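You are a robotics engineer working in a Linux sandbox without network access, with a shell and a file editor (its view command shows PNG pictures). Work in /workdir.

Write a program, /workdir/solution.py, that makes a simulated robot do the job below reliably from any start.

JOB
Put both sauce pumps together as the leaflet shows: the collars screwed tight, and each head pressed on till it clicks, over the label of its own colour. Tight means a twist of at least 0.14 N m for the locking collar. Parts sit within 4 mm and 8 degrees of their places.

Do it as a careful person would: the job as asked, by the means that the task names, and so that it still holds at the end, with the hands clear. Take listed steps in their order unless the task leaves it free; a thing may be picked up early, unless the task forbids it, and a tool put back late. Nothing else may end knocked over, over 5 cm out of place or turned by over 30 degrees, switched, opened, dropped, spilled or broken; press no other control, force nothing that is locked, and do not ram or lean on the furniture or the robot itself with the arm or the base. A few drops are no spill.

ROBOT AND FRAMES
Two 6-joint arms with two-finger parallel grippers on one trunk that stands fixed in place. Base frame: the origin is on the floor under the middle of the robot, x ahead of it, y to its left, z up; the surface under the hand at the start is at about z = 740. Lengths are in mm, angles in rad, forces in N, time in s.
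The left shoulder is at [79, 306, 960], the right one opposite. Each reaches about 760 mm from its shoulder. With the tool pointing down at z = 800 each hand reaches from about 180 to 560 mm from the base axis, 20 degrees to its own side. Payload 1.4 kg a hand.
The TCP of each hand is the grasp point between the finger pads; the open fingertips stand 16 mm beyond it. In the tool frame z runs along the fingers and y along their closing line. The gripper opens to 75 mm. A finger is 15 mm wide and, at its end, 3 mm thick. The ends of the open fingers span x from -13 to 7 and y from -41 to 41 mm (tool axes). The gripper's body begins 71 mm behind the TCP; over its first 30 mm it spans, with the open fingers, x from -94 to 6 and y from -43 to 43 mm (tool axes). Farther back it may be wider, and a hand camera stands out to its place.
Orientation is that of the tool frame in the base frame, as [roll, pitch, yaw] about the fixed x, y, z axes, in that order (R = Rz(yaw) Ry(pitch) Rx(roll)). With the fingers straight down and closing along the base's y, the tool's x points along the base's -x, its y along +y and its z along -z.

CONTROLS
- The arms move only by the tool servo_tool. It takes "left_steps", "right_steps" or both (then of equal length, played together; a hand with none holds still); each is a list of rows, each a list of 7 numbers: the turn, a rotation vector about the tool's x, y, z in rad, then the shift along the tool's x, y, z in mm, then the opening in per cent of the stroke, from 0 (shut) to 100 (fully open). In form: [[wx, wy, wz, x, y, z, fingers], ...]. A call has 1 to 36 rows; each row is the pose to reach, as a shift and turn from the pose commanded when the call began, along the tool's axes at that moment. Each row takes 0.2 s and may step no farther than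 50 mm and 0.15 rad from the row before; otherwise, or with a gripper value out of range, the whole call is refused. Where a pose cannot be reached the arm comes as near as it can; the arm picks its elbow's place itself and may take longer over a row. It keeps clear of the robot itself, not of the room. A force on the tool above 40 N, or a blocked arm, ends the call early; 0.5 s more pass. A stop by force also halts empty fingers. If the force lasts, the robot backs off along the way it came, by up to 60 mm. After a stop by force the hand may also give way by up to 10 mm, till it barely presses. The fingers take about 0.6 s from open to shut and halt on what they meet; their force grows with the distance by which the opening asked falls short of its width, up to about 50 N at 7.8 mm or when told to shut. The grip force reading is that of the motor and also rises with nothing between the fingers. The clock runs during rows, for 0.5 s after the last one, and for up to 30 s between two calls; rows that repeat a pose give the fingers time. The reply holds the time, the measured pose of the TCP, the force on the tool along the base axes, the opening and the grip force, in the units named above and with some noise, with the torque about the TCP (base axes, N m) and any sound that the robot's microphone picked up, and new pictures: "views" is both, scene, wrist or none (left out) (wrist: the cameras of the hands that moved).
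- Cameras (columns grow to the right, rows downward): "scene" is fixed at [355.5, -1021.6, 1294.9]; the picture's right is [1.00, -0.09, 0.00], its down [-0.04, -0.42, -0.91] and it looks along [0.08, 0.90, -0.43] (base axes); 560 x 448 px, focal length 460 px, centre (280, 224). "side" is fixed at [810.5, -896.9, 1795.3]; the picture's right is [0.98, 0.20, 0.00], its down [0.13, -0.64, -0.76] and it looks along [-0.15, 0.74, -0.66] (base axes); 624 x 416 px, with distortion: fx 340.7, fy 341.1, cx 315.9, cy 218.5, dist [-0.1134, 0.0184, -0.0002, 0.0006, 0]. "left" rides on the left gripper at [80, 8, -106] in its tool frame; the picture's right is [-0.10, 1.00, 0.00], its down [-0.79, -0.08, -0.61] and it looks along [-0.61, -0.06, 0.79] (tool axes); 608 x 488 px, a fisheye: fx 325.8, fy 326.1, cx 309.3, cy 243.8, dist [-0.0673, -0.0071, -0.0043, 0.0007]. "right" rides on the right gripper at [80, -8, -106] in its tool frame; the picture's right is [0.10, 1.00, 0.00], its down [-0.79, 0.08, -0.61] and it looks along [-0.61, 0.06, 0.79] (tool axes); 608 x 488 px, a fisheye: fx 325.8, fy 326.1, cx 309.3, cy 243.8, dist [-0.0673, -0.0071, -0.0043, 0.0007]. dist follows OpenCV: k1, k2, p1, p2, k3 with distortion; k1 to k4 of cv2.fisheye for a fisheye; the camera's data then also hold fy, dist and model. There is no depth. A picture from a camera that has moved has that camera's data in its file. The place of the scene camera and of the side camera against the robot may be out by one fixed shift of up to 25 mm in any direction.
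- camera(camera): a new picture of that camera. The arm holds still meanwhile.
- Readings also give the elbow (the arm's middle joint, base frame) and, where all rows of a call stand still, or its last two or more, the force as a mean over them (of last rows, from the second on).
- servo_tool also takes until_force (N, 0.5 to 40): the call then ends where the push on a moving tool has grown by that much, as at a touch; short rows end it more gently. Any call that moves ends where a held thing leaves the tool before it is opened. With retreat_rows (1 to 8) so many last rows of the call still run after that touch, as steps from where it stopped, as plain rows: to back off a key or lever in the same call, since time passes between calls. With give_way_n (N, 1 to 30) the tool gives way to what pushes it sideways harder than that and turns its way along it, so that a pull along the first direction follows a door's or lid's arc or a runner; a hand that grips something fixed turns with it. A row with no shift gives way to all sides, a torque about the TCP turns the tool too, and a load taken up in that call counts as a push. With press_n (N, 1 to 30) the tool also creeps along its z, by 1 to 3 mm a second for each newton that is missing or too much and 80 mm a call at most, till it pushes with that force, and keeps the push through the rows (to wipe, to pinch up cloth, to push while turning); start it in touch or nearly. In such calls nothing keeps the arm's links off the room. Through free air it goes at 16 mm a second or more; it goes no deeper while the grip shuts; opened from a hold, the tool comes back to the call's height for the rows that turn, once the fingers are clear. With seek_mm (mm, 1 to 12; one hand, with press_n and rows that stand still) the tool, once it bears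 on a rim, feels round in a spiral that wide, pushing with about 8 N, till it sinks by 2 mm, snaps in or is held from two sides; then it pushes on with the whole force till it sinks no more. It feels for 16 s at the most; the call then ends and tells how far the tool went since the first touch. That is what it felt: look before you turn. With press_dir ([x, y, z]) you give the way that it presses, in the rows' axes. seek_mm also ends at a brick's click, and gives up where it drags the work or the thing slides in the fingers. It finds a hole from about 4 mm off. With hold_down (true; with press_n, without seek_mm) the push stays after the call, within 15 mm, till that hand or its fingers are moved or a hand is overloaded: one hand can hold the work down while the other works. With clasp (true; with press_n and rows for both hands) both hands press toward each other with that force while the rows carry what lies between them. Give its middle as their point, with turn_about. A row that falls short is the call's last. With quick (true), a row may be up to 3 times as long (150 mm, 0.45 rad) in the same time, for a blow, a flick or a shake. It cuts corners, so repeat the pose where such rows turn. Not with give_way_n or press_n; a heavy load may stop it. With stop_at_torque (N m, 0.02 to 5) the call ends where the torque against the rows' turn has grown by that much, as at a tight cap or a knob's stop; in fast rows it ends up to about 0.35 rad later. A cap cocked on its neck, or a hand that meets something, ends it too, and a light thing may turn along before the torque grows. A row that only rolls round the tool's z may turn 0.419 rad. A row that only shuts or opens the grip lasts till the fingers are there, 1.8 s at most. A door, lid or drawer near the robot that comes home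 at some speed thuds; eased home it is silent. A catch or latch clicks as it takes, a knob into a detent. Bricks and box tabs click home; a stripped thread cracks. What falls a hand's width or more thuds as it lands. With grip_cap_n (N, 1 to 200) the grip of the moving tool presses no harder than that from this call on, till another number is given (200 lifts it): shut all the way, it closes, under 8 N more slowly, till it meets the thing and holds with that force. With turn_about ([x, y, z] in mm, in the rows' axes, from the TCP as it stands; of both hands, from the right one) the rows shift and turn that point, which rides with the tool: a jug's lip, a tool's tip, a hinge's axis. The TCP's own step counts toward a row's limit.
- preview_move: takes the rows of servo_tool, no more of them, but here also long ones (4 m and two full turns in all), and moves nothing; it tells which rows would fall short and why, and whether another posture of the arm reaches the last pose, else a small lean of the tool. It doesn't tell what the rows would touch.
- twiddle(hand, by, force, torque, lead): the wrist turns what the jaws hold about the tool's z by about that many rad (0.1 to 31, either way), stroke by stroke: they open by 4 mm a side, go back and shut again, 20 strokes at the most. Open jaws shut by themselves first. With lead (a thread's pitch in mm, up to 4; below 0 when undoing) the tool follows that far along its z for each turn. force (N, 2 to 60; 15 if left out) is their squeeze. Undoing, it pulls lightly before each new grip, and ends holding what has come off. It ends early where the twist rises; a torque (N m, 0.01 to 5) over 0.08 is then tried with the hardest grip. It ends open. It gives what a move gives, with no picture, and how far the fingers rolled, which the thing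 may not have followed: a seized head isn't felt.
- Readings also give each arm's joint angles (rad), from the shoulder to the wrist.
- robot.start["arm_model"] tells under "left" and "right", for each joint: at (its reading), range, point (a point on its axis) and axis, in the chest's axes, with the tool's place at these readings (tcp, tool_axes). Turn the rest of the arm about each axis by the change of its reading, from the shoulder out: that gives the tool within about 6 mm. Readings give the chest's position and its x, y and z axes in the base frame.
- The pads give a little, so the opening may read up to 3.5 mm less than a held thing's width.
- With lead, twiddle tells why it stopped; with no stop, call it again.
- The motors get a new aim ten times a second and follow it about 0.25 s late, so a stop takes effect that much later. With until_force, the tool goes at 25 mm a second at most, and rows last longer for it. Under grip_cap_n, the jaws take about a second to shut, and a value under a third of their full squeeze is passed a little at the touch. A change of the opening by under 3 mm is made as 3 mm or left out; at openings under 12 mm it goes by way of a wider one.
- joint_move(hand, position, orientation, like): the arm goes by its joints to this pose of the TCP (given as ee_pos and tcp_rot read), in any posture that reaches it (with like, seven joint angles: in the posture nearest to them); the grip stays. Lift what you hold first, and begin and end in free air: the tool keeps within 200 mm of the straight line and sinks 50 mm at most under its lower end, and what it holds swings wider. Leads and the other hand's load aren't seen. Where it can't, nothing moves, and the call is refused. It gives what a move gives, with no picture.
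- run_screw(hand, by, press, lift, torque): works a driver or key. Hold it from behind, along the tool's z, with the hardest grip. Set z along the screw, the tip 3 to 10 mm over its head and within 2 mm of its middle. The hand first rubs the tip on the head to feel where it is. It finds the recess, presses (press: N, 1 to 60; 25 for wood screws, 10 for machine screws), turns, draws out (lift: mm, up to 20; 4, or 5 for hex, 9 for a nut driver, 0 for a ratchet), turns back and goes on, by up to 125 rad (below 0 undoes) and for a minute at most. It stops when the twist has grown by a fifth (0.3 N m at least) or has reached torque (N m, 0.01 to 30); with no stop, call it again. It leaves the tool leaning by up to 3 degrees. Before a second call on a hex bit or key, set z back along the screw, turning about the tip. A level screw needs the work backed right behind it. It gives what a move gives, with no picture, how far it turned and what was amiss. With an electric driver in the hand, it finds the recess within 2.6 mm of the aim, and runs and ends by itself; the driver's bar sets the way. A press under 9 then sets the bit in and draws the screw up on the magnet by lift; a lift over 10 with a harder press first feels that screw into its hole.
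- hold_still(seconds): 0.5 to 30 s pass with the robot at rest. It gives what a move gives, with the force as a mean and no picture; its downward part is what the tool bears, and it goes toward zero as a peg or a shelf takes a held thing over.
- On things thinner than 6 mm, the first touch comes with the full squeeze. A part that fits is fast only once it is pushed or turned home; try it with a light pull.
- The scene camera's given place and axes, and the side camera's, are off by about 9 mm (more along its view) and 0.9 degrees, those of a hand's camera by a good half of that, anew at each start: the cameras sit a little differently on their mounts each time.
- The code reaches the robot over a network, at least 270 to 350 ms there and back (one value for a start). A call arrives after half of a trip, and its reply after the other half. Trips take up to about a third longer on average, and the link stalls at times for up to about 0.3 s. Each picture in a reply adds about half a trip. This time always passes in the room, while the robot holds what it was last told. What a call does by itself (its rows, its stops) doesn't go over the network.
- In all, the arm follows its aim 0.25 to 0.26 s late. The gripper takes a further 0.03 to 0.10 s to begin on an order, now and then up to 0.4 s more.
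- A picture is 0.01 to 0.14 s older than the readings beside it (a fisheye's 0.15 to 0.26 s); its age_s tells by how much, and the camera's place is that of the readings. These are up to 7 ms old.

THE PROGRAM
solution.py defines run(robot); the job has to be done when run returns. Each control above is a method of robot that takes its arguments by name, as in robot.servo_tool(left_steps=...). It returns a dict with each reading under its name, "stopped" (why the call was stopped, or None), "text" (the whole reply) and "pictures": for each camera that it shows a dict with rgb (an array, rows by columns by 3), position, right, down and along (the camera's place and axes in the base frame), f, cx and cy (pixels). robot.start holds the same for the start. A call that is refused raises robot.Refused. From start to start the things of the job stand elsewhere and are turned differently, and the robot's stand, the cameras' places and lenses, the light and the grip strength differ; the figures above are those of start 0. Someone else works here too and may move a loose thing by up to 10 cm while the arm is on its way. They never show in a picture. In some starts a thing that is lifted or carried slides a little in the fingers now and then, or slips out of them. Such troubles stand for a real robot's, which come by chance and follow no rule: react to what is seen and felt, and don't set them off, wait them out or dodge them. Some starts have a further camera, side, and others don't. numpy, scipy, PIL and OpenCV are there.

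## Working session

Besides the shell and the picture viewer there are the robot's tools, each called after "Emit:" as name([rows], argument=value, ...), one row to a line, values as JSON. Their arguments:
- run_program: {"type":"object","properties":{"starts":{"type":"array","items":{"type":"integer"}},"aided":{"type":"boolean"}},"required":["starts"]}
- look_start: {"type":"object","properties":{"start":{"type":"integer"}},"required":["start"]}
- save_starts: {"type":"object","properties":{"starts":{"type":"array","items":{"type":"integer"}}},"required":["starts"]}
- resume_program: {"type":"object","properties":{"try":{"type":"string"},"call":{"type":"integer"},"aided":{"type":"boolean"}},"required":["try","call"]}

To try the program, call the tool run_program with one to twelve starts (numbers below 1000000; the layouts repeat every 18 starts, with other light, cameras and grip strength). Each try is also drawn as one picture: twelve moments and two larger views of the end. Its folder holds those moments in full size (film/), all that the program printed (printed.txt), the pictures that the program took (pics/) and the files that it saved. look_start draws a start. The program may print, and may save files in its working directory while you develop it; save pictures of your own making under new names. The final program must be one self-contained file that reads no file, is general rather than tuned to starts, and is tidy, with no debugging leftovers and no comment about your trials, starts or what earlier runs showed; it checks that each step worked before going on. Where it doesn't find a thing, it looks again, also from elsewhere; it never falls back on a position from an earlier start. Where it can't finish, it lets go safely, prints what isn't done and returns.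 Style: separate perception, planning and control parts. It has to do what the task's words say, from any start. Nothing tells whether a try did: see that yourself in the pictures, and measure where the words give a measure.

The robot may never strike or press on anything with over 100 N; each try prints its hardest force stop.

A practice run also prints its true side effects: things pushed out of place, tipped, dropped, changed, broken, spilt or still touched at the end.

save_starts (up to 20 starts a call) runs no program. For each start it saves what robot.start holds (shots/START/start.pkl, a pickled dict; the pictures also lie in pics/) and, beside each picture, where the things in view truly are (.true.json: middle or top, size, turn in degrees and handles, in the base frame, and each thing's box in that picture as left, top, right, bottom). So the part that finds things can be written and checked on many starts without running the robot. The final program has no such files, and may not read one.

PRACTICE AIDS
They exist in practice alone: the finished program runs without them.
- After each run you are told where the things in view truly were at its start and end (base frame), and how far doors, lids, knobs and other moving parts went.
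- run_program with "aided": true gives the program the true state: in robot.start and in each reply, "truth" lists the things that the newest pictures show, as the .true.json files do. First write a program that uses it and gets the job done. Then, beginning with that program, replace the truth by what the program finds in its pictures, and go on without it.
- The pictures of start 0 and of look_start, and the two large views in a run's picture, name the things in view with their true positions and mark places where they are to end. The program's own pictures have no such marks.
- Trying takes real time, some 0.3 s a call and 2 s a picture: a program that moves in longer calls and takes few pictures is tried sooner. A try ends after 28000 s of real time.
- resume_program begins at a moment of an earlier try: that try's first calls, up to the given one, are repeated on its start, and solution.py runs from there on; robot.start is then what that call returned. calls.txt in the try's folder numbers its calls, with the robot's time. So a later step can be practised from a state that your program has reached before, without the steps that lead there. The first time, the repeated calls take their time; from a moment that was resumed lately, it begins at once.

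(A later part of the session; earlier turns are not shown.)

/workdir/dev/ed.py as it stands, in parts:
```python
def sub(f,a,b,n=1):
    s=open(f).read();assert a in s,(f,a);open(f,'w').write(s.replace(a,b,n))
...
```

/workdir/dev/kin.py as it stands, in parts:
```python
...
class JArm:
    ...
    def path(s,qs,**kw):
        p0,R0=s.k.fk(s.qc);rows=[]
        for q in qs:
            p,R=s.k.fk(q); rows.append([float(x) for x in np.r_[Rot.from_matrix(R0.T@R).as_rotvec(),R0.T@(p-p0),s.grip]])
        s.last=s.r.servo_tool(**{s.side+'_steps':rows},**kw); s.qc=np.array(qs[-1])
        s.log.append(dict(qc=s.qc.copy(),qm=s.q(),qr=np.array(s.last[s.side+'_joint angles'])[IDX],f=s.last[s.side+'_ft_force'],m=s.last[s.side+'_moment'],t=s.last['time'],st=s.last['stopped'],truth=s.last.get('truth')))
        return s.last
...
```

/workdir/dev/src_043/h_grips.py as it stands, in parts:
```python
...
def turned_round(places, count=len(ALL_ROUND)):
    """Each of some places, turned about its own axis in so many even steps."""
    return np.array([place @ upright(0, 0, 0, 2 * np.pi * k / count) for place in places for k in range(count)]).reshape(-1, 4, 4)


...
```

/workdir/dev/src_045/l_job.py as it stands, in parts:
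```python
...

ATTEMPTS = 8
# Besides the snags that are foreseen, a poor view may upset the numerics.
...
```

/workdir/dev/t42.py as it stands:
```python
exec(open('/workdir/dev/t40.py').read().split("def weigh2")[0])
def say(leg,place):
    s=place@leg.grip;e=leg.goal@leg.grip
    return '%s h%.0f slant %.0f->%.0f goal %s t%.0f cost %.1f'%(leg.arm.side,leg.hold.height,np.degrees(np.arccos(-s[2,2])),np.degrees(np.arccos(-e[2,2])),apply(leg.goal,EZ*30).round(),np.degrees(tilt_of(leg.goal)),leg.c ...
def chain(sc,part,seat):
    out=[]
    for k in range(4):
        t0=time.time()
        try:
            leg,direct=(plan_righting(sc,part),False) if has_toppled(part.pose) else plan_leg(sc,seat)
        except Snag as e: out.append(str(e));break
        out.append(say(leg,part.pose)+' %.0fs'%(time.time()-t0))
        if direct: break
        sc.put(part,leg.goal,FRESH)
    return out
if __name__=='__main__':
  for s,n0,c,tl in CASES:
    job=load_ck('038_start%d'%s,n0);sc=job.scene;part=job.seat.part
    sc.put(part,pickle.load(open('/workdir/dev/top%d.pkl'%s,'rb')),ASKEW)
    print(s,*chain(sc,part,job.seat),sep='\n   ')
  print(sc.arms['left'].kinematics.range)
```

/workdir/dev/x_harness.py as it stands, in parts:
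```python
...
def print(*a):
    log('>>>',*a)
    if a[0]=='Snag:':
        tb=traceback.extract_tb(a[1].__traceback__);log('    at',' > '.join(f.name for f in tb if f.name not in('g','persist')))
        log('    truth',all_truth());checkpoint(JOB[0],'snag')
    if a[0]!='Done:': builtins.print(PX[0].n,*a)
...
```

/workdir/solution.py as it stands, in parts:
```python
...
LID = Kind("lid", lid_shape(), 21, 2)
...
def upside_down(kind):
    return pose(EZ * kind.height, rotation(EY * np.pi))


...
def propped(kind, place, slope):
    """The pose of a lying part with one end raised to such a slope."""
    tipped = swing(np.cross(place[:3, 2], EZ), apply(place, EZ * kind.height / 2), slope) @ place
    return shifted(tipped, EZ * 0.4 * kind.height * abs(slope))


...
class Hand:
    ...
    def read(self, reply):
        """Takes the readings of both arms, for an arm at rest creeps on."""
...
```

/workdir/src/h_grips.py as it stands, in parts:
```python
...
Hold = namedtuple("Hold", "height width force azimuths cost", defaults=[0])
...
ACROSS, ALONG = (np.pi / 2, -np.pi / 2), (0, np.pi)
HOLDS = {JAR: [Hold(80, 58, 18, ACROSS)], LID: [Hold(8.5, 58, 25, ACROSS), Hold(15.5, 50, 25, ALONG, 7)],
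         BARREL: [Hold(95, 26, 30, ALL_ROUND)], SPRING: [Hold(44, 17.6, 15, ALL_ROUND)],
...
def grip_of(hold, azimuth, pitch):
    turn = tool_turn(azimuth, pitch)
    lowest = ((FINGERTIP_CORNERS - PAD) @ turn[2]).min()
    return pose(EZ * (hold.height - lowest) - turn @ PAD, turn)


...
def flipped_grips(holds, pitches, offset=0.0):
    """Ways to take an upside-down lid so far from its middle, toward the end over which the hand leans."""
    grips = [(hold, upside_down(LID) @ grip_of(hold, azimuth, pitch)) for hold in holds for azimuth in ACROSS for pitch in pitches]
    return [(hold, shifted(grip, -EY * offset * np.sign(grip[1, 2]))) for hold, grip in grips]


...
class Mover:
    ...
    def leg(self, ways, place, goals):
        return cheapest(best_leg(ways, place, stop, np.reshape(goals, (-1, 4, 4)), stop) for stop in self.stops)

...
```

View /workdir/v/a.jpg

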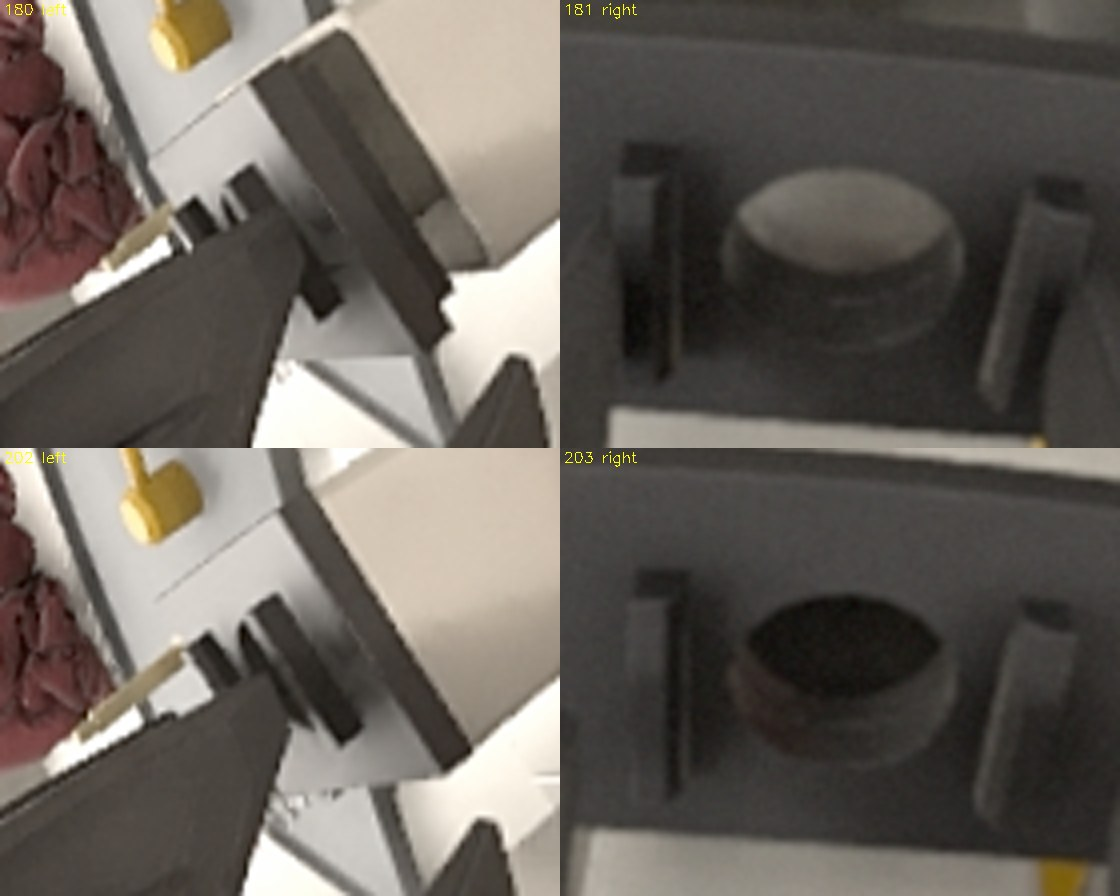

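```bash
cd /workdir; python - <<'E'
exec(open('dev/ed.py').read())
sub('src/h_grips.py',"Hold(15.5, 50, 25, ALONG, 7)","Hold(15.5, 50, 35, ALONG, 7)")
sub('src/l_job.py',"ATTEMPTS = 8","ATTEMPTS = 10")
E
dev/build.sh; python -m pyflakes solution.py 2>&1 | head; awk 'length>130{print FILENAME": "FNR": "length}' src/*.py; sed -n '/^def next_leg/,/^def plan_push/p' src/h_grips.py
```

```text
2815 solution.py
python3.13: No module named pyflakes
src/h_grips.py: 153: 131
src/h_grips.py: 284: 131
def next_leg(last_leg, first_leg, place, halts):
    """The last leg from a place or, if it is cheaper, the first of two by way of a halt; and whether it is the last."""
    best = direct = last_leg(place)
    least = direct.cost if direct else np.inf
    for halt in halts if least > 7 else []:
        second = last_leg(halt)
        later = second.cost + 2 if second else np.inf
        first = later + 1 < least and first_leg(halt)
        if first and first.cost + later < least:
            best, least = first, first.cost + later
    return best, best is direct


class Mover:
    """Plans legs that take a part from the floor to the floor, with either arm."""

    def __init__(self, scene, part, spare):
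        self.part, self.kind, self.spots = part, part.kind, free_spots(scene, part, 8)
        self.stops = [Stop(scene, arm, part, OVER_PART, spare) for arm in scene.arms.values()]

    def leg(self, ways, place, goals):
        return cheapest(best_leg(ways, place, stop, np.reshape(goals, (-1, 4, 4)), stop) for stop in self.stops)

    def shift(self, spot):
        return self.leg(grips_for(self.kind), self.part.pose, alike_poses(self.kind, spot))

    def stand_up(self, place):
        ways = grips_for(self.kind) if tilt_of(place) < 0.7 else level_grips(self.kind, place, [HOLDS[self.kind][0].height])
        return self.leg(ways, place, turned_round(self.spots))

    def shift_lying(self, spot):
        ways = level_grips(self.kind, self.part.pose, self.kind.height * np.array([0.45, 0.3, 0.55]))
        legs = {slope: self.leg(ways, self.part.pose, turned_round([propped(self.kind, spot, slope)])) for slope in (0, -0.3, 0.3)}
        return cheapest(leg and leg._replace(cost=leg.cost + 20 * abs(slope)) for slope, leg in legs.items())

    def overturn(self, place):
        """Swings an upside-down lid past its balance and sets it on an edge, from where it drops upright."""
        tips = [pose(-6 * EZ) @ swing(EX, np.array([0, -43 * end, 6]), 1.25 * end) for end in (1, -1)]
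        ways = flipped_grips(FLIPPED_HOLDS[:1], np.radians([-40, -35, 35, 40, 45, 50]), 30)
        return self.leg(ways, place, turned_round(self.spots)[:, None] @ tips)

    def shift_flipped(self, spot):
        return self.leg(flipped_grips(FLIPPED_HOLDS, PITCHES), self.part.pose, [spot])


def plan_righting(scene, part):
    """The leg that stands a toppled part on a free spot or, first, lays it so that a hand can stand it up."""
    mover = Mover(scene, part, RELEASE_OPENING)
    flipped = part.kind is LID and part.pose[2, 2] < 0
    last_leg, first_leg = (mover.overturn, mover.shift_flipped) if flipped else (mover.stand_up, mover.shift_lying)
    leg, _ = next_leg(last_leg, first_leg, part.pose, lying_spots(part.kind, mover.spots))
    if leg is None:
        raise Snag(f"no grip stands the {part.kind.name} up")
    return leg


def plan_leg(scene, seat):
    """The next leg on a part's way to its seat, and whether it ends there; if not, it ends at a spot to change grip."""
    part, kind = seat.part, seat.part.kind
    if has_toppled(part.pose):
        return plan_righting(scene, part), False
    mover = Mover(scene, part, SPARE_OPENING)
    seating = [Stop(scene, stop.arm, part, seat.depth + seat.fitting.clear, RELEASE_OPENING, seat.stack) for stop in mover.stops]

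    def to_seat(place):
        return cheapest(best_leg(grips_for(kind), place, take, alike_poses(kind, seat.home), leave)
                        for take, leave in zip(mover.stops, seating))

    turns = np.arange(0, 2 * np.pi / kind.folds, np.pi / 6) if kind.folds else [0]
    halts = [spot @ upright(0, 0, 0, yaw) for spot in mover.spots[:6] for yaw in turns]
    leg, direct = next_leg(to_seat, mover.shift, part.pose, halts)
    if leg is None:
        raise Snag(f"no grip takes the {kind.name} to its place")
    return leg, direct


def plan_push(scene, seat):
```

```bash
cd /workdir; export OMP_NUM_THREADS=1 OPENBLAS_NUM_THREADS=1; python - <<'E'
exec(open('dev/ed.py').read())
f='src/h_grips.py'
sub(f,'''    grips = [(hold, upside_down(LID) @ grip_of(hold, azimuth, pitch)) for hold in holds for azimuth in ACROSS for pitch in pitches]
''','''    grips = [(hold, upside_down(LID) @ grip_of(hold, azimuth, pitch))
             for hold, azimuth, pitch in itertools.product(holds, ACROSS, pitches)]
''')
sub(f,'''        legs = {slope: self.leg(ways, self.part.pose, turned_round([propped(self.kind, spot, slope)])) for slope in (0, -0.3, 0.3)}
''','''        legs = {slope: self.leg(ways, self.part.pose, turned_round([propped(self.kind, spot, slope)]))
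                for slope in (0, -0.3, 0.3)}
''')
E
timeout 500 python dev/t42.py; dev/build.sh; cp solution.py dev/solution_047.py; rm -rf dev/src_047; cp -r src dev/src_047
```

```text
100
   left h61 slant 40->43 goal [355. 204. 775.] t104 cost 11.1 9s
   left h33 slant 10->7 goal [363. 194. 755.] t86 cost 0.5 9s
   left h95 slant 30->56 goal [476. -34. 770.] t0 cost 3.7 0s
   left h95 slant 30->30 goal [510. 160. 809.] t0 cost 2.0 0s
101
   left h95 slant 13->30 goal [289. -44. 770.] t0 cost 1.3 0s
   left h95 slant 10->10 goal [439. 100. 810.] t0 cost 1.0 0s
103
   right h33 slant 10->18 goal [ 297. -150.  755.] t86 cost 1.0 11s
   left h95 slant 40->46 goal [ 285. -128.  770.] t0 cost 3.4 0s
   left h95 slant 10->10 goal [305.  55. 809.] t0 cost 1.1 0s
104
   left h95 slant 19->50 goal [491.  87. 770.] t0 cost 3.1 0s
   left h95 slant 20->20 goal [307.  82. 811.] t0 cost 1.2 0s
[[-2.58  3.02]
 [-1.54  2.06]
 [ 0.03  3.05]
 [-1.54  1.54]
 [ 0.03  3.11]
 [-2.06  2.06]]
2817 solution.py
```

Emit:
run_program(starts=[38,39,40,41,42,43,44,45,46,47])

```text
start 38: the program ran to its end; ended at 2595 s after 951 calls; force stops 0; side effects: none; picture: runs/047_start38/film.png
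truly, at the start (base frame, mm): sauce pump stand middle [482.0, 136.0, 765.0], turned 41.0 degrees; sauce jar middle [535.0, 492.0, 796.0], turned -87.0 degrees; jar lid middle [385.0, 484.0, 754.0], turned -87.0 degrees; pump barrel middle [554.0, 411.0, 799.0], turned -87.0 degrees; pump spring middle [517.0, 336.0, 774.0], turned -87.0 degrees; pump piston middle [459.0, 406.0, 788.0], turned -87.0 degrees; sauce jar middle [516.0, -297.0, 796.0], turned 89.0 degrees; jar lid middle [428.0, -391.0, 750.0], turned -92.0 degrees; pump barrel middle [376.0, -312.0, 799.0], turned -113.0 degrees; pump spring middle [528.0, -144.0, 774.0], turned -91.0 degrees; pump piston middle [471.0, -216.0, 788.0], turned -91.0 degrees; locking collar middle [427.0, 336.0, 752.0], turned 3.0 degrees; yellow pump head middle [358.0, -214.0, 758.0], turned 32.0 degrees; locking collar middle [438.0, -147.0, 752.0], turned -1.0 degrees; red pump head middle [348.0, 382.0, 758.0], turned -87.0 degrees; right sauce pump tray middle [466.0, -227.0, 749.0], turned -91.0 degrees
truly, at the end (base frame, mm): sauce pump stand middle [483.0, 136.0, 765.0], turned 41.0 degrees; sauce jar middle [522.0, 170.0, 798.0], turned -141.0 degrees; jar lid middle [522.0, 170.0, 855.0], turned -143.0 degrees; pump barrel middle [522.0, 169.0, 834.0], turned -141.0 degrees; pump spring middle [522.0, 170.0, 815.0], turned -111.0 degrees; pump piston middle [522.0, 170.0, 889.0], turned -125.0 degrees; sauce jar middle [443.0, 102.0, 798.0], turned -141.0 degrees; jar lid middle [443.0, 102.0, 855.0], turned 37.0 degrees; pump barrel middle [445.0, 102.0, 834.0], turned -52.0 degrees; pump spring middle [444.0, 103.0, 815.0], turned -68.0 degrees; pump piston middle [445.0, 102.0, 889.0], turned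 -84.0 degrees; locking collar middle [522.0, 169.0, 885.0], turned -79.0 degrees; yellow pump head middle [460.0, 86.0, 935.0], turned 42.0 degrees; locking collar middle [445.0, 102.0, 885.0], turned 36.0 degrees; red pump head middle [537.0, 153.0, 935.0], turned 41.0 degrees; left sauce pump tray middle [453.0, 418.0, 749.0], turned -87.0 degrees
Done: fitting the yellow pump's jar
Done: fitting the red pump's jar
Done: fitting the yellow pump's lid
Done: fitting the red pump's lid
Done: fitting the yellow pump's barrel
Done: fitting the red pump's barrel
Done: fitting the yellow pump's spring
Done: fitting the red pump's spring
Done: fitting the yellow pump's piston
Done: fitting the red pump's piston
Done: fitting the yellow pump's collar
Done: screwing the yellow pump's collar tight
Done: fitting the red pump's collar
Done: screwing the red pump's collar tight
Done: fitting the yellow pump's head
Done: fitting the red pump's head
Both pumps are together.

start 39: the program ran to its end; ended at 2504 s after 914 calls; force stops 0; side effects: none; picture: runs/047_start39/film.png
truly, at the start (base frame, mm): sauce pump stand middle [473.0, 201.0, 765.0], turned -114.0 degrees; sauce jar middle [566.0, 638.0, 796.0], turned -95.0 degrees; jar lid middle [416.0, 651.0, 754.0], turned -95.0 degrees; pump barrel middle [574.0, 555.0, 799.0], turned -95.0 degrees; pump spring middle [528.0, 486.0, 774.0], turned -95.0 degrees; pump piston middle [479.0, 564.0, 788.0], turned -95.0 degrees; sauce jar middle [544.0, -171.0, 796.0], turned -122.0 degrees; jar lid middle [424.0, -188.0, 754.0], turned 68.0 degrees; pump barrel middle [489.0, -294.0, 795.0], turned -146.0 degrees; pump spring middle [513.0, -40.0, 774.0], turned -90.0 degrees; pump piston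 middle [458.0, -113.0, 788.0], turned -90.0 degrees; locking collar middle [439.0, 499.0, 752.0], turned -5.0 degrees; yellow pump head middle [340.0, -66.0, 758.0], turned 129.0 degrees; locking collar middle [423.0, -45.0, 752.0], turned 0.0 degrees; red pump head middle [366.0, 555.0, 758.0], turned -95.0 degrees; red staff t-shirt middle [488.0, -437.0, 784.0], its own corners (two of the hem, then the upper outer ends) [[479.0, -343.0, 744.0], [507.0, -447.0, 742.0], [358.0, -356.0, 752.0], [547.0, -367.0, 741.0]], the middle of its top edge [455.0, -548.0, 745.0], 12% lying open
truly, at the end (base frame, mm): sauce pump stand middle [474.0, 201.0, 765.0], turned -114.0 degrees; sauce jar middle [495.0, 249.0, 798.0], turned -116.0 degrees; jar lid middle [495.0, 249.0, 855.0], turned -117.0 degrees; pump barrel middle [494.0, 248.0, 834.0], turned -117.0 degrees; pump piston middle [493.0, 248.0, 889.0], turned -146.0 degrees; sauce jar middle [453.0, 153.0, 798.0], turned -116.0 degrees; jar lid middle [453.0, 153.0, 855.0], turned 63.0 degrees; pump barrel middle [454.0, 153.0, 834.0], turned -117.0 degrees; pump piston middle [454.0, 153.0, 889.0], turned -73.0 degrees; locking collar middle [494.0, 248.0, 885.0], turned -62.0 degrees; yellow pump head middle [473.0, 257.0, 935.0], turned -113.0 degrees; locking collar middle [454.0, 153.0, 885.0], turned 31.0 degrees; red pump head middle [434.0, 162.0, 935.0], turned -114.0 degrees; red staff t-shirt middle [488.0, -437.0, 784.0], its own corners (two of the hem, then the upper outer ends) [[479.0, -343.0, 744.0], [507.0, -447.0, 742.0], [358.0, -356.0, 752.0], [547.0, -367.0, 741.0]], the middle of its top edge [455.0, -548.0, 745.0], 12% lying open; left sauce pump tray middle [475.0, 576.0, 749.0], turned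 -95.0 degrees; right sauce pump tray middle [452.0, -126.0, 749.0], turned -90.0 degrees
Done: fitting the yellow pump's jar
Snag: the jar does not sit right
Done: fitting the red pump's jar
Done: fitting the yellow pump's lid
Done: fitting the red pump's lid
Done: fitting the yellow pump's barrel
Done: fitting the red pump's barrel
Done: fitting the yellow pump's spring
Done: fitting the red pump's spring
Done: fitting the yellow pump's piston
Done: fitting the red pump's piston
Done: fitting the yellow pump's collar
Done: screwing the yellow pump's collar tight
Done: fitting the red pump's collar
Done: screwing the red pump's collar tight
Done: fitting the yellow pump's head
Done: fitting the red pump's head
Both pumps are together.

start 40: the program ran to its end; ended at 2325 s after 879 calls; force stops 0; side effects: none; picture: runs/047_start40/film.png
truly, at the start (base frame, mm): sauce pump stand middle [352.0, 39.0, 765.0], turned 137.0 degrees; sauce jar middle [487.0, 442.0, 796.0], turned -91.0 degrees; jar lid middle [337.0, 445.0, 754.0], turned -91.0 degrees; pump barrel middle [500.0, 360.0, 799.0], turned -91.0 degrees; pump spring middle [459.0, 288.0, 774.0], turned -91.0 degrees; pump piston middle [405.0, 362.0, 788.0], turned -91.0 degrees; sauce jar middle [455.0, -343.0, 796.0], turned 98.0 degrees; jar lid middle [338.0, -345.0, 754.0], turned -90.0 degrees; pump barrel middle [503.0, -263.0, 799.0], turned -90.0 degrees; pump spring middle [463.0, -190.0, 774.0], turned -90.0 degrees; pump piston middle [408.0, -263.0, 788.0], turned -90.0 degrees; locking collar middle [369.0, 294.0, 752.0], turned -1.0 degrees; yellow pump head middle [287.0, -442.0, 754.0], turned -85.0 degrees; locking collar middle [373.0, -195.0, 752.0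], turned 0.0 degrees; red pump head middle [293.0, 346.0, 758.0], turned -91.0 degrees; right sauce pump tray middle [403.0, -275.0, 749.0], turned -90.0 degrees
truly, at the end (base frame, mm): sauce pump stand middle [353.0, 40.0, 765.0], turned 137.0 degrees; sauce jar middle [315.0, 75.0, 798.0], turned 135.0 degrees; jar lid middle [315.0, 75.0, 855.0], turned 133.0 degrees; pump barrel middle [314.0, 75.0, 834.0], turned -137.0 degrees; pump spring middle [313.0, 76.0, 815.0], turned -139.0 degrees; pump piston middle [314.0, 76.0, 889.0], turned -152.0 degrees; sauce jar middle [391.0, 4.0, 798.0], turned 135.0 degrees; jar lid middle [391.0, 4.0, 855.0], turned -47.0 degrees; pump barrel middle [392.0, 3.0, 834.0], turned -46.0 degrees; pump spring middle [393.0, 3.0, 815.0], turned -59.0 degrees; pump piston middle [392.0, 4.0, 889.0], turned -59.0 degrees; locking collar middle [314.0, 75.0, 885.0], turned 13.0 degrees; yellow pump head middle [407.0, 20.0, 935.0], turned 137.0 degrees; locking collar middle [392.0, 3.0, 885.0], turned -15.0 degrees; red pump head middle [329.0, 92.0, 935.0], turned 137.0 degrees; left sauce pump tray middle [401.0, 374.0, 749.0], turned -91.0 degrees
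Done: fitting the yellow pump's jar
Done: fitting the red pump's jar
Done: fitting the yellow pump's lid
Done: fitting the red pump's lid
Done: fitting the yellow pump's barrel
Done: fitting the red pump's barrel
Done: fitting the yellow pump's spring
Done: fitting the red pump's spring
Done: fitting the yellow pump's piston
Done: fitting the red pump's piston
Done: fitting the yellow pump's collar
Done: screwing the yellow pump's collar tight
Done: fitting the red pump's collar
Done: screwing the red pump's collar tight
Done: fitting the yellow pump's head
Done: fitting the red pump's head
Both pumps are together.

start 41: the program ran to its end; ended at 2559 s after 923 calls; force stops 0; side effects: none; picture: runs/047_start41/film.png
truly, at the start (base frame, mm): sauce pump stand middle [430.0, 150.0, 765.0], turned -30.0 degrees; sauce jar middle [496.0, 529.0, 796.0], turned -84.0 degrees; jar lid middle [347.0, 514.0, 754.0], turned -84.0 degrees; pump barrel middle [519.0, 449.0, 799.0], turned -84.0 degrees; pump spring middle [487.0, 372.0, 774.0], turned -84.0 degrees; pump piston middle [425.0, 440.0, 788.0], turned -84.0 degrees; sauce jar middle [453.0, -303.0, 796.0], turned 43.0 degrees; jar lid middle [320.0, -294.0, 754.0], turned -93.0 degrees; pump barrel middle [489.0, -220.0, 799.0], turned -93.0 degrees; pump spring middle [453.0, -145.0, 774.0], turned -93.0 degrees; pump piston middle [394.0, -215.0, 788.0], turned -93.0 degrees; locking collar middle [397.0, 368.0, 752.0], turned 6.0 degrees; yellow pump head middle [325.0, -226.0, 758.0], turned -102.0 degrees; locking collar middle [363.0, -146.0, 752.0], turned -3.0 degrees; red pump head middle [315.0, 411.0, 758.0], turned -84.0 degrees; red staff t-shirt middle [438.0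, -537.0, 784.0], its own corners (two of the hem, then the upper outer ends) [[429.0, -443.0, 744.0], [457.0, -547.0, 742.0], [308.0, -456.0, 752.0], [497.0, -467.0, 741.0]], the middle of its top edge [405.0, -648.0, 745.0], 12% lying open
truly, at the end (base frame, mm): sauce pump stand middle [430.0, 150.0, 765.0], turned -30.0 degrees; sauce jar middle [385.0, 176.0, 798.0], turned -31.0 degrees; jar lid middle [385.0, 176.0, 855.0], turned -33.0 degrees; pump barrel middle [385.0, 176.0, 834.0], turned -122.0 degrees; pump spring middle [383.0, 175.0, 815.0], turned -107.0 degrees; pump piston middle [384.0, 175.0, 889.0], turned -119.0 degrees; sauce jar middle [475.0, 124.0, 798.0], turned 148.0 degrees; jar lid middle [475.0, 124.0, 855.0], turned 147.0 degrees; pump barrel middle [476.0, 123.0, 834.0], turned -33.0 degrees; pump spring middle [476.0, 123.0, 815.0], turned -78.0 degrees; pump piston middle [475.0, 123.0, 889.0], turned -64.0 degrees; locking collar middle [385.0, 176.0, 885.0], turned -70.0 degrees; yellow pump head middle [373.0, 156.0, 935.0], turned -30.0 degrees; locking collar middle [476.0, 123.0, 885.0], turned 26.0 degrees; red pump head middle [465.0, 104.0, 935.0], turned -29.0 degrees; left sauce pump tray middle [419.0, 451.0, 749.0], turned -84.0 degrees
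Done: fitting the yellow pump's jar
Done: fitting the red pump's jar
Done: fitting the yellow pump's lid
Done: fitting the red pump's lid
Done: fitting the yellow pump's barrel
Done: fitting the red pump's barrel
Done: fitting the yellow pump's spring
Done: fitting the red pump's spring
Done: fitting the yellow pump's piston
Done: fitting the red pump's piston
Done: fitting the yellow pump's collar
Done: screwing the yellow pump's collar tight
Done: fitting the red pump's collar
Done: screwing the red pump's collar tight
Done: fitting the yellow pump's head
Done: fitting the red pump's head
Both pumps are together.

start 42: the program ran to its end; ended at 2187 s after 835 calls; force stops 0; side effects: none; picture: runs/047_start42/film.png
truly, at the start (base frame, mm): sauce pump stand middle [319.0, 22.0, 765.0], turned -129.0 degrees; sauce jar middle [429.0, 442.0, 796.0], turned -84.0 degrees; jar lid middle [280.0, 427.0, 754.0], turned -84.0 degrees; pump barrel middle [452.0, 361.0, 799.0], turned -84.0 degrees; pump spring middle [420.0, 285.0, 774.0], turned -84.0 degrees; pump piston middle [358.0, 352.0, 788.0], turned -84.0 degrees; sauce jar middle [448.0, -346.0, 796.0], turned -86.0 degrees; jar lid middle [298.0, -356.0, 754.0], turned -86.0 degrees; pump barrel middle [408.0, -258.0, 799.0], turned 107.0 degrees; pump spring middle [413.0, -193.0, 774.0], turned -86.0 degrees; pump piston middle [363.0, -270.0, 788.0], turned -86.0 degrees; locking collar middle [330.0, 281.0, 752.0], turned 6.0 degrees; yellow pump head middle [247.0, -266.0, 758.0], turned -45.0 degrees; locking collar middle [324.0, -204.0, 752.0], turned 4.0 degrees; red pump head middle [248.0, 323.0, 758.0], turned -84.0 degrees; right sauce pump tray middle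 [358.0, -282.0, 749.0], turned -86.0 degrees
truly, at the end (base frame, mm): sauce pump stand middle [319.0, 22.0, 765.0], turned -129.0 degrees; sauce jar middle [352.0, 63.0, 798.0], turned -130.0 degrees; jar lid middle [352.0, 63.0, 855.0], turned -132.0 degrees; pump barrel middle [352.0, 64.0, 834.0], turned -131.0 degrees; pump piston middle [351.0, 63.0, 889.0], turned -131.0 degrees; sauce jar middle [287.0, -18.0, 798.0], turned -131.0 degrees; jar lid middle [287.0, -18.0, 855.0], turned -132.0 degrees; pump barrel middle [286.0, -19.0, 834.0], turned 139.0 degrees; pump spring middle [287.0, -19.0, 815.0], turned -70.0 degrees; pump piston middle [286.0, -18.0, 889.0], turned -40.0 degrees; locking collar middle [352.0, 64.0, 885.0], turned 20.0 degrees; yellow pump head middle [334.0, 77.0, 935.0], turned -129.0 degrees; locking collar middle [286.0, -19.0, 885.0], turned -9.0 degrees; red pump head middle [269.0, -4.0, 935.0], turned -129.0 degrees; left sauce pump tray middle [352.0, 363.0, 749.0], turned -84.0 degrees; right sauce pump tray middle [359.0, -282.0, 749.0], turned -86.0 degrees
Done: fitting the yellow pump's jar
Done: fitting the red pump's jar
Done: fitting the yellow pump's lid
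Done: fitting the red pump's lid
Done: fitting the yellow pump's barrel
Done: fitting the red pump's barrel
Done: fitting the yellow pump's spring
Done: fitting the red pump's spring
Done: fitting the yellow pump's piston
Done: fitting the red pump's piston
Done: fitting the yellow pump's collar
Done: screwing the yellow pump's collar tight
Done: fitting the red pump's collar
Done: screwing the red pump's collar tight
Done: fitting the yellow pump's head
Done: fitting the red pump's head
Both pumps are together.

start 43: the program ran to its end; ended at 2560 s after 945 calls; force stops 0; side effects: none; picture: runs/047_start43/film.png
truly, at the start (base frame, mm): sauce pump stand middle [298.0, 181.0, 765.0], turned 157.0 degrees; sauce jar middle [434.0, 619.0, 796.0], turned -91.0 degrees; jar lid middle [284.0, 621.0, 754.0], turned -91.0 degrees; pump barrel middle [448.0, 537.0, 799.0], turned -91.0 degrees; pump spring middle [407.0, 464.0, 774.0], turned -91.0 degrees; pump piston middle [353.0, 538.0, 788.0], turned -91.0 degrees; sauce jar middle [438.0, -195.0, 796.0], turned -90.0 degrees; jar lid middle [322.0, -208.0, 754.0], turned 67.0 degrees; pump barrel middle [415.0, -282.0, 795.0], turned -46.0 degrees; pump spring middle [413.0, -40.0, 774.0], turned -90.0 degrees; pump piston middle [358.0, -113.0, 788.0], turned -90.0 degrees; locking collar middle [317.0, 470.0, 752.0], turned -1.0 degrees; yellow pump head middle [258.0, -103.0, 758.0], turned 149.0 degrees; locking collar middle [323.0, -45.0, 752.0], turned 0.0 degrees; red pump head middle [240.0, 521.0, 758.0], turned -91.0 degrees; red staff t-shirt middle [388.0, -437.0, 784.0], its own corners (two of the hem, then the upper outer ends) [[379.0, -343.0, 744.0], [407.0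, -447.0, 742.0], [258.0, -356.0, 752.0], [447.0, -367.0, 741.0]], the middle of its top edge [355.0, -548.0, 745.0], 12% lying open
truly, at the end (base frame, mm): sauce pump stand middle [298.0, 181.0, 765.0], turned 157.0 degrees; sauce jar middle [249.0, 201.0, 798.0], turned -24.0 degrees; jar lid middle [249.0, 201.0, 855.0], turned -26.0 degrees; pump barrel middle [249.0, 201.0, 834.0], turned -116.0 degrees; pump piston middle [249.0, 201.0, 889.0], turned -161.0 degrees; sauce jar middle [345.0, 160.0, 798.0], turned -24.0 degrees; jar lid middle [345.0, 160.0, 855.0], turned -26.0 degrees; pump barrel middle [345.0, 159.0, 834.0], turned -26.0 degrees; pump spring middle [345.0, 160.0, 815.0], turned -71.0 degrees; pump piston middle [345.0, 159.0, 889.0], turned -57.0 degrees; locking collar middle [249.0, 201.0, 885.0], turned -85.0 degrees; yellow pump head middle [354.0, 179.0, 935.0], turned 157.0 degrees; locking collar middle [345.0, 159.0, 885.0], turned 34.0 degrees; red pump head middle [258.0, 222.0, 935.0], turned 156.0 degrees; red staff t-shirt middle [388.0, -437.0, 784.0], its own corners (two of the hem, then the upper outer ends) [[379.0, -343.0, 744.0], [407.0, -447.0, 742.0], [258.0, -356.0, 752.0], [447.0, -367.0, 741.0]], the middle of its top edge [355.0, -548.0, 745.0], 12% lying open; left sauce pump tray middle [348.0, 550.0, 749.0], turned -91.0 degrees
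Snag: a part slipped out of the right hand
Done: fitting the yellow pump's jar
Done: fitting the red pump's jar
Snag: a part slipped out of the right hand
Snag: the left arm has no clear route
Done: fitting the yellow pump's lid
Done: fitting the red pump's lid
Done: fitting the yellow pump's barrel
Done: fitting the red pump's barrel
Done: fitting the yellow pump's spring
Done: fitting the red pump's spring
Done: fitting the yellow pump's piston
Done: fitting the red pump's piston
Done: fitting the yellow pump's collar
Done: screwing the yellow pump's collar tight
Done: fitting the red pump's collar
Done: screwing the red pump's collar tight
Done: fitting the yellow pump's head
Done: fitting the red pump's head
Both pumps are together.

start 44: the program ran to its end; ended at 2677 s after 965 calls; force stops 0; side effects: none; picture: runs/047_start44/film.png
truly, at the start (base frame, mm): sauce pump stand middle [386.0, 75.0, 765.0], turned -178.0 degrees; sauce jar middle [433.0, 430.0, 796.0], turned -78.0 degrees; jar lid middle [287.0, 398.0, 754.0], turned -78.0 degrees; pump barrel middle [465.0, 353.0, 799.0], turned -78.0 degrees; pump spring middle [442.0, 274.0, 774.0], turned -78.0 degrees; pump piston middle [373.0, 333.0, 788.0], turned -78.0 degrees; sauce jar middle [438.0, -345.0, 796.0], turned -90.0 degrees; jar lid middle [288.0, -345.0, 754.0], turned -90.0 degrees; pump barrel middle [398.0, -436.0, 795.0], turned 79.0 degrees; pump spring middle [413.0, -190.0, 774.0], turned -90.0 degrees; pump piston middle [358.0, -263.0, 788.0], turned -90.0 degrees; locking collar middle [353.0, 259.0, 752.0], turned 12.0 degrees; yellow pump head middle [246.0, -245.0, 758.0], turned -90.0 degrees; locking collar middle [323.0, -195.0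, 752.0], turned 0.0 degrees; red pump head middle [267.0, 292.0, 758.0], turned -78.0 degrees; right sauce pump tray middle [353.0, -275.0, 749.0], turned -90.0 degrees
truly, at the end (base frame, mm): sauce pump stand middle [386.0, 75.0, 765.0], turned -178.0 degrees; sauce jar middle [438.0, 77.0, 798.0], turned 180.0 degrees; jar lid middle [438.0, 77.0, 855.0], turned 178.0 degrees; pump barrel middle [437.0, 77.0, 834.0], turned -92.0 degrees; pump piston middle [437.0, 77.0, 889.0], turned -124.0 degrees; sauce jar middle [334.0, 74.0, 798.0], turned 0.0 degrees; jar lid middle [334.0, 74.0, 855.0], turned 178.0 degrees; pump barrel middle [335.0, 74.0, 834.0], turned 178.0 degrees; pump piston middle [334.0, 74.0, 889.0], turned -63.0 degrees; locking collar middle [437.0, 77.0, 885.0], turned 26.0 degrees; yellow pump head middle [437.0, 99.0, 935.0], turned -179.0 degrees; locking collar middle [335.0, 74.0, 885.0], turned -2.0 degrees; red pump head middle [334.0, 96.0, 935.0], turned -179.0 degrees; left sauce pump tray middle [365.0, 344.0, 749.0], turned -78.0 degrees; right sauce pump tray middle [353.0, -275.0, 749.0], turned -90.0 degrees; red staff t-shirt middle [388.0, -587.0, 784.0], its own corners (two of the hem, then the upper outer ends) [[379.0, -493.0, 744.0], [407.0, -597.0, 742.0], [258.0, -506.0, 752.0], [447.0, -517.0, 741.0]], the middle of its top edge [355.0, -698.0, 745.0], 12% lying open
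Done: fitting the yellow pump's jar
Done: fitting the red pump's jar
Done: fitting the yellow pump's lid
Done: fitting the red pump's lid
Done: fitting the yellow pump's barrel
Done: fitting the red pump's barrel
Done: fitting the yellow pump's spring
Done: fitting the red pump's spring
Done: fitting the yellow pump's piston
Done: fitting the red pump's piston
Done: fitting the yellow pump's collar
Done: screwing the yellow pump's collar tight
Done: fitting the red pump's collar
Done: screwing the red pump's collar tight
Done: fitting the yellow pump's head
Done: fitting the red pump's head
Both pumps are together.

start 45: the program ran to its end; ended at 2630 s after 951 calls; force stops 0; side effects: none; picture: runs/047_start45/film.png
truly, at the start (base frame, mm): sauce pump stand middle [375.0, 181.0, 765.0], turned 78.0 degrees; sauce jar middle [582.0, 602.0, 796.0], turned -92.0 degrees; jar lid middle [432.0, 608.0, 754.0], turned -92.0 degrees; pump barrel middle [593.0, 519.0, 799.0], turned -92.0 degrees; pump spring middle [550.0, 448.0, 774.0], turned -92.0 degrees; pump piston middle [498.0, 523.0, 788.0], turned -92.0 degrees; sauce jar middle [538.0, -245.0, 796.0], turned -90.0 degrees; jar lid middle [418.0, -247.0, 754.0], turned 113.0 degrees; pump barrel middle [534.0, -343.0, 795.0], turned -72.0 degrees; pump spring middle [513.0, -90.0, 774.0], turned -90.0 degrees; pump piston middle [458.0, -163.0, 788.0], turned -90.0 degrees; locking collar middle [460.0, 457.0, 752.0], turned -2.0 degrees; yellow pump head middle [352.0, -161.0, 758.0], turned -101.0 degrees; locking collar middle [423.0, -95.0, 752.0], turned 0.0 degrees; red pump head middle [385.0, 510.0, 758.0], turned -92.0 degrees; red staff t-shirt middle [488.0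, -487.0, 784.0], its own corners (two of the hem, then the upper outer ends) [[479.0, -393.0, 744.0], [507.0, -497.0, 742.0], [358.0, -406.0, 752.0], [547.0, -417.0, 741.0]], the middle of its top edge [455.0, -598.0, 745.0], 12% lying open
truly, at the end (base frame, mm): sauce pump stand middle [375.0, 181.0, 765.0], turned 78.0 degrees; sauce jar middle [386.0, 232.0, 798.0], turned -103.0 degrees; jar lid middle [386.0, 232.0, 855.0], turned -105.0 degrees; pump barrel middle [385.0, 231.0, 834.0], turned -104.0 degrees; pump piston middle [386.0, 231.0, 889.0], turned -136.0 degrees; sauce jar middle [365.0, 130.0, 798.0], turned -103.0 degrees; jar lid middle [365.0, 130.0, 855.0], turned 75.0 degrees; pump barrel middle [364.0, 129.0, 834.0], turned -15.0 degrees; pump spring middle [363.0, 129.0, 815.0], turned -109.0 degrees; pump piston middle [364.0, 129.0, 889.0], turned -60.0 degrees; locking collar middle [385.0, 231.0, 885.0], turned -69.0 degrees; yellow pump head middle [386.0, 125.0, 935.0], turned 79.0 degrees; locking collar middle [364.0, 129.0, 885.0], turned 29.0 degrees; red pump head middle [407.0, 226.0, 935.0], turned 78.0 degrees; red staff t-shirt middle [488.0, -487.0, 784.0], its own corners (two of the hem, then the upper outer ends) [[479.0, -393.0, 744.0], [507.0, -497.0, 742.0], [358.0, -406.0, 752.0], [547.0, -417.0, 741.0]], the middle of its top edge [455.0, -598.0, 745.0], 12% lying open; left sauce pump tray middle [493.0, 535.0, 749.0], turned -92.0 degrees
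Done: fitting the yellow pump's jar
Done: fitting the red pump's jar
Done: fitting the yellow pump's lid
Done: fitting the red pump's lid
Done: fitting the yellow pump's barrel
Done: fitting the red pump's barrel
Done: fitting the yellow pump's spring
Done: fitting the red pump's spring
Done: fitting the yellow pump's piston
Done: fitting the red pump's piston
Done: fitting the yellow pump's collar
Done: screwing the yellow pump's collar tight
Done: fitting the red pump's collar
Done: screwing the red pump's collar tight
Done: fitting the yellow pump's head
Done: fitting the red pump's head
Both pumps are together.

start 46: the program ran to its end; ended at 2644 s after 982 calls; force stops 0; side effects: none; picture: runs/047_start46/film.png
truly, at the start (base frame, mm): sauce pump stand middle [471.0, 129.0, 765.0], turned 38.0 degrees; sauce jar middle [589.0, 493.0, 796.0], turned -94.0 degrees; jar lid middle [440.0, 504.0, 754.0], turned -94.0 degrees; pump barrel middle [598.0, 410.0, 799.0], turned -94.0 degrees; pump spring middle [553.0, 340.0, 774.0], turned -94.0 degrees; pump piston middle [503.0, 417.0, 788.0], turned -94.0 degrees; sauce jar middle [556.0, -306.0, 796.0], turned 76.0 degrees; jar lid middle [382.0, -291.0, 754.0], turned -173.0 degrees; pump barrel middle [583.0, -385.0, 795.0], turned 180.0 degrees; pump spring middle [563.0, -140.0, 774.0], turned -90.0 degrees; pump piston middle [508.0, -213.0, 788.0], turned -90.0 degrees; locking collar middle [463.0, 352.0, 752.0], turned -4.0 degrees; yellow pump head middle [396.0, -195.0, 758.0], turned -90.0 degrees; locking collar middle [473.0, -145.0, 752.0], turned 0.0 degrees; red pump head middle [390.0, 408.0, 758.0], turned -94.0 degrees; red staff t-shirt middle [538.0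, -537.0, 784.0], its own corners (two of the hem, then the upper outer ends) [[529.0, -443.0, 744.0], [557.0, -547.0, 742.0], [408.0, -456.0, 752.0], [597.0, -467.0, 741.0]], the middle of its top edge [505.0, -648.0, 745.0], 12% lying open
truly, at the end (base frame, mm): sauce pump stand middle [472.0, 129.0, 765.0], turned 38.0 degrees; sauce jar middle [513.0, 160.0, 798.0], turned -144.0 degrees; jar lid middle [513.0, 160.0, 855.0], turned -146.0 degrees; pump barrel middle [513.0, 160.0, 834.0], turned -144.0 degrees; sauce jar middle [431.0, 97.0, 798.0], turned 36.0 degrees; jar lid middle [431.0, 97.0, 855.0], turned -146.0 degrees; pump barrel middle [431.0, 96.0, 834.0], turned -145.0 degrees; locking collar middle [513.0, 160.0, 885.0], turned -86.0 degrees; yellow pump head middle [446.0, 79.0, 934.0], turned 39.0 degrees; locking collar middle [431.0, 96.0, 885.0], turned 5.0 degrees; red pump head middle [525.0, 142.0, 936.0], turned 38.0 degrees; left sauce pump tray middle [499.0, 430.0, 749.0], turned -94.0 degrees; red staff t-shirt middle [538.0, -537.0, 784.0], its own corners (two of the hem, then the upper outer ends) [[529.0, -443.0, 744.0], [557.0, -547.0, 742.0], [408.0, -456.0, 752.0], [597.0, -467.0, 741.0]], the middle of its top edge [505.0, -648.0, 745.0], 12% lying open; right sauce pump tray middle [503.0, -225.0, 749.0], turned -90.0 degrees
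Done: fitting the yellow pump's jar
Done: fitting the red pump's jar
Done: fitting the yellow pump's lid
Done: fitting the red pump's lid
Done: fitting the yellow pump's barrel
Done: fitting the red pump's barrel
Done: fitting the yellow pump's spring
Done: fitting the red pump's spring
Done: fitting the yellow pump's piston
Done: fitting the red pump's piston
Done: fitting the yellow pump's collar
Done: screwing the yellow pump's collar tight
Done: fitting the red pump's collar
Done: screwing the red pump's collar tight
Done: fitting the yellow pump's head
Done: fitting the red pump's head
Both pumps are together.

start 47: the program ran to its end; ended at 2532 s after 934 calls; force stops 0; side effects: none; picture: runs/047_start47/film.png
truly, at the start (base frame, mm): sauce pump stand middle [394.0, 97.0, 765.0], turned -180.0 degrees; sauce jar middle [478.0, 440.0, 796.0], turned -81.0 degrees; jar lid middle [330.0, 415.0, 754.0], turned -81.0 degrees; pump barrel middle [507.0, 361.0, 799.0], turned -81.0 degrees; pump spring middle [479.0, 283.0, 774.0], turned -81.0 degrees; pump piston middle [413.0, 346.0, 788.0], turned -81.0 degrees; sauce jar middle [479.0, -404.0, 796.0], turned -90.0 degrees; jar lid middle [287.0, -397.0, 754.0], turned 8.0 degrees; pump barrel middle [494.0, -321.0, 799.0], turned -90.0 degrees; pump spring middle [454.0, -249.0, 774.0], turned -90.0 degrees; pump piston middle [399.0, -322.0, 788.0], turned -90.0 degrees; locking collar middle [389.0, 273.0, 752.0], turned 9.0 degrees; yellow pump head middle [287.0, -304.0, 758.0], turned -90.0 degrees; locking collar middle [364.0, -254.0, 752.0], turned 0.0 degrees; red pump head middle [305.0, 310.0, 758.0], turned -81.0 degrees; left sauce pump tray middle [406.0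, 357.0, 749.0], turned -81.0 degrees
truly, at the end (base frame, mm): sauce pump stand middle [394.0, 97.0, 765.0], turned -180.0 degrees; sauce jar middle [446.0, 98.0, 798.0], turned 178.0 degrees; jar lid middle [446.0, 98.0, 855.0], turned 177.0 degrees; pump barrel middle [446.0, 98.0, 834.0], turned -92.0 degrees; pump piston middle [446.0, 97.0, 889.0], turned -123.0 degrees; sauce jar middle [342.0, 97.0, 798.0], turned -1.0 degrees; jar lid middle [342.0, 97.0, 855.0], turned 177.0 degrees; pump barrel middle [342.0, 96.0, 834.0], turned -3.0 degrees; pump spring middle [341.0, 96.0, 815.0], turned -67.0 degrees; pump piston middle [342.0, 97.0, 889.0], turned -49.0 degrees; locking collar middle [446.0, 98.0, 885.0], turned 42.0 degrees; yellow pump head middle [446.0, 120.0, 935.0], turned -180.0 degrees; locking collar middle [342.0, 96.0, 885.0], turned -19.0 degrees; red pump head middle [342.0, 119.0, 935.0], turned -180.0 degrees; left sauce pump tray middle [406.0, 357.0, 749.0], turned -81.0 degrees; right sauce pump tray middle [394.0, -334.0, 749.0], turned -90.0 degrees
Done: fitting the yellow pump's jar
Done: fitting the red pump's jar
Done: fitting the yellow pump's lid
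Done: fitting the red pump's lid
Done: fitting the yellow pump's barrel
Done: fitting the red pump's barrel
Done: fitting the yellow pump's spring
Done: fitting the red pump's spring
Done: fitting the yellow pump's piston
Done: fitting the red pump's piston
Done: fitting the yellow pump's collar
Done: screwing the yellow pump's collar tight
Snag: a part slipped out of the right hand
Done: fitting the red pump's collar
Done: screwing the red pump's collar tight
Done: fitting the yellow pump's head
Done: fitting the red pump's head
Both pumps are together.
```

```bash
cd /workdir; ls runs/047_start38 runs/047_start38/film; tail -3 runs/047_start38/printed.txt; python - <<'E'
import cv2,glob,numpy as np
ims=[]
for s in range(38,48):
    im=cv2.imread(f'runs/047_start{s}/film.png');ims.append(im.shape)
print(ims)
print([cv2.imread(f).shape for f in sorted(glob.glob('runs/047_start38/film/*'))])
E
ls runs/047_start38/pics | sort -n | tail -12
```

```text
runs/047_start38:
calls.txt
film
film.png
pics
printed.txt
solution.py

runs/047_start38/film:
00_0s.png
01_53s.png
02_127s.png
03_245s.png
04_392s.png
05_617s.png
06_939s.png
07_1223s.png
08_1512s.png
09_1766s.png
10_2175s.png
11_2595s.png
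Done: fitting the yellow pump's head
Done: fitting the red pump's head
Both pumps are together.
[(1000, 1280, 3), (1000, 1280, 3), (1000, 1280, 3), (1000, 1280, 3), (1000, 1280, 3), (1000, 1280, 3), (1000, 1280, 3), (1000, 1280, 3), (1000, 1280, 3), (1000, 1280, 3)]
[(400, 640, 3), (400, 640, 3), (400, 640, 3), (400, 640, 3), (400, 640, 3), (400, 640, 3), (400, 640, 3), (400, 640, 3), (400, 640, 3), (400, 640, 3), (400, 640, 3), (400, 640, 3)]
1005_right.json
1005_right.png
1006_left.json
1006_left.png
1008_right.json
1008_right.png
1009_left.json
1009_left.png
1013_right.json
1013_right.png
1014_left.json
1014_left.png
```

```bash
cd /workdir; cat > dev/ends.py <<'E'
import cv2,glob,numpy as np,os,sys
run=sys.argv[1];ims=[]
for d in sorted(glob.glob(f'/workdir/runs/{run}_start*')):
    p=sorted(glob.glob(d+'/pics/*.png'),key=lambda f:int(os.path.basename(f).split('_')[0]))
    im=cv2.imread(p[-2]);im=cv2.resize(im,(400,320),interpolation=cv2.INTER_AREA)
    cv2.putText(im,d.split('start')[1],(3,18),0,.7,(0,255,0),2);ims.append(im)
while len(ims)%4: ims.append(0*ims[0])
cv2.imwrite('/workdir/v/a.jpg',np.vstack([np.hstack(ims[k:k+4]) for k in range(0,len(ims),4)]),[1,90])
E
python dev/ends.py 047
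```

```text
(no output)
```

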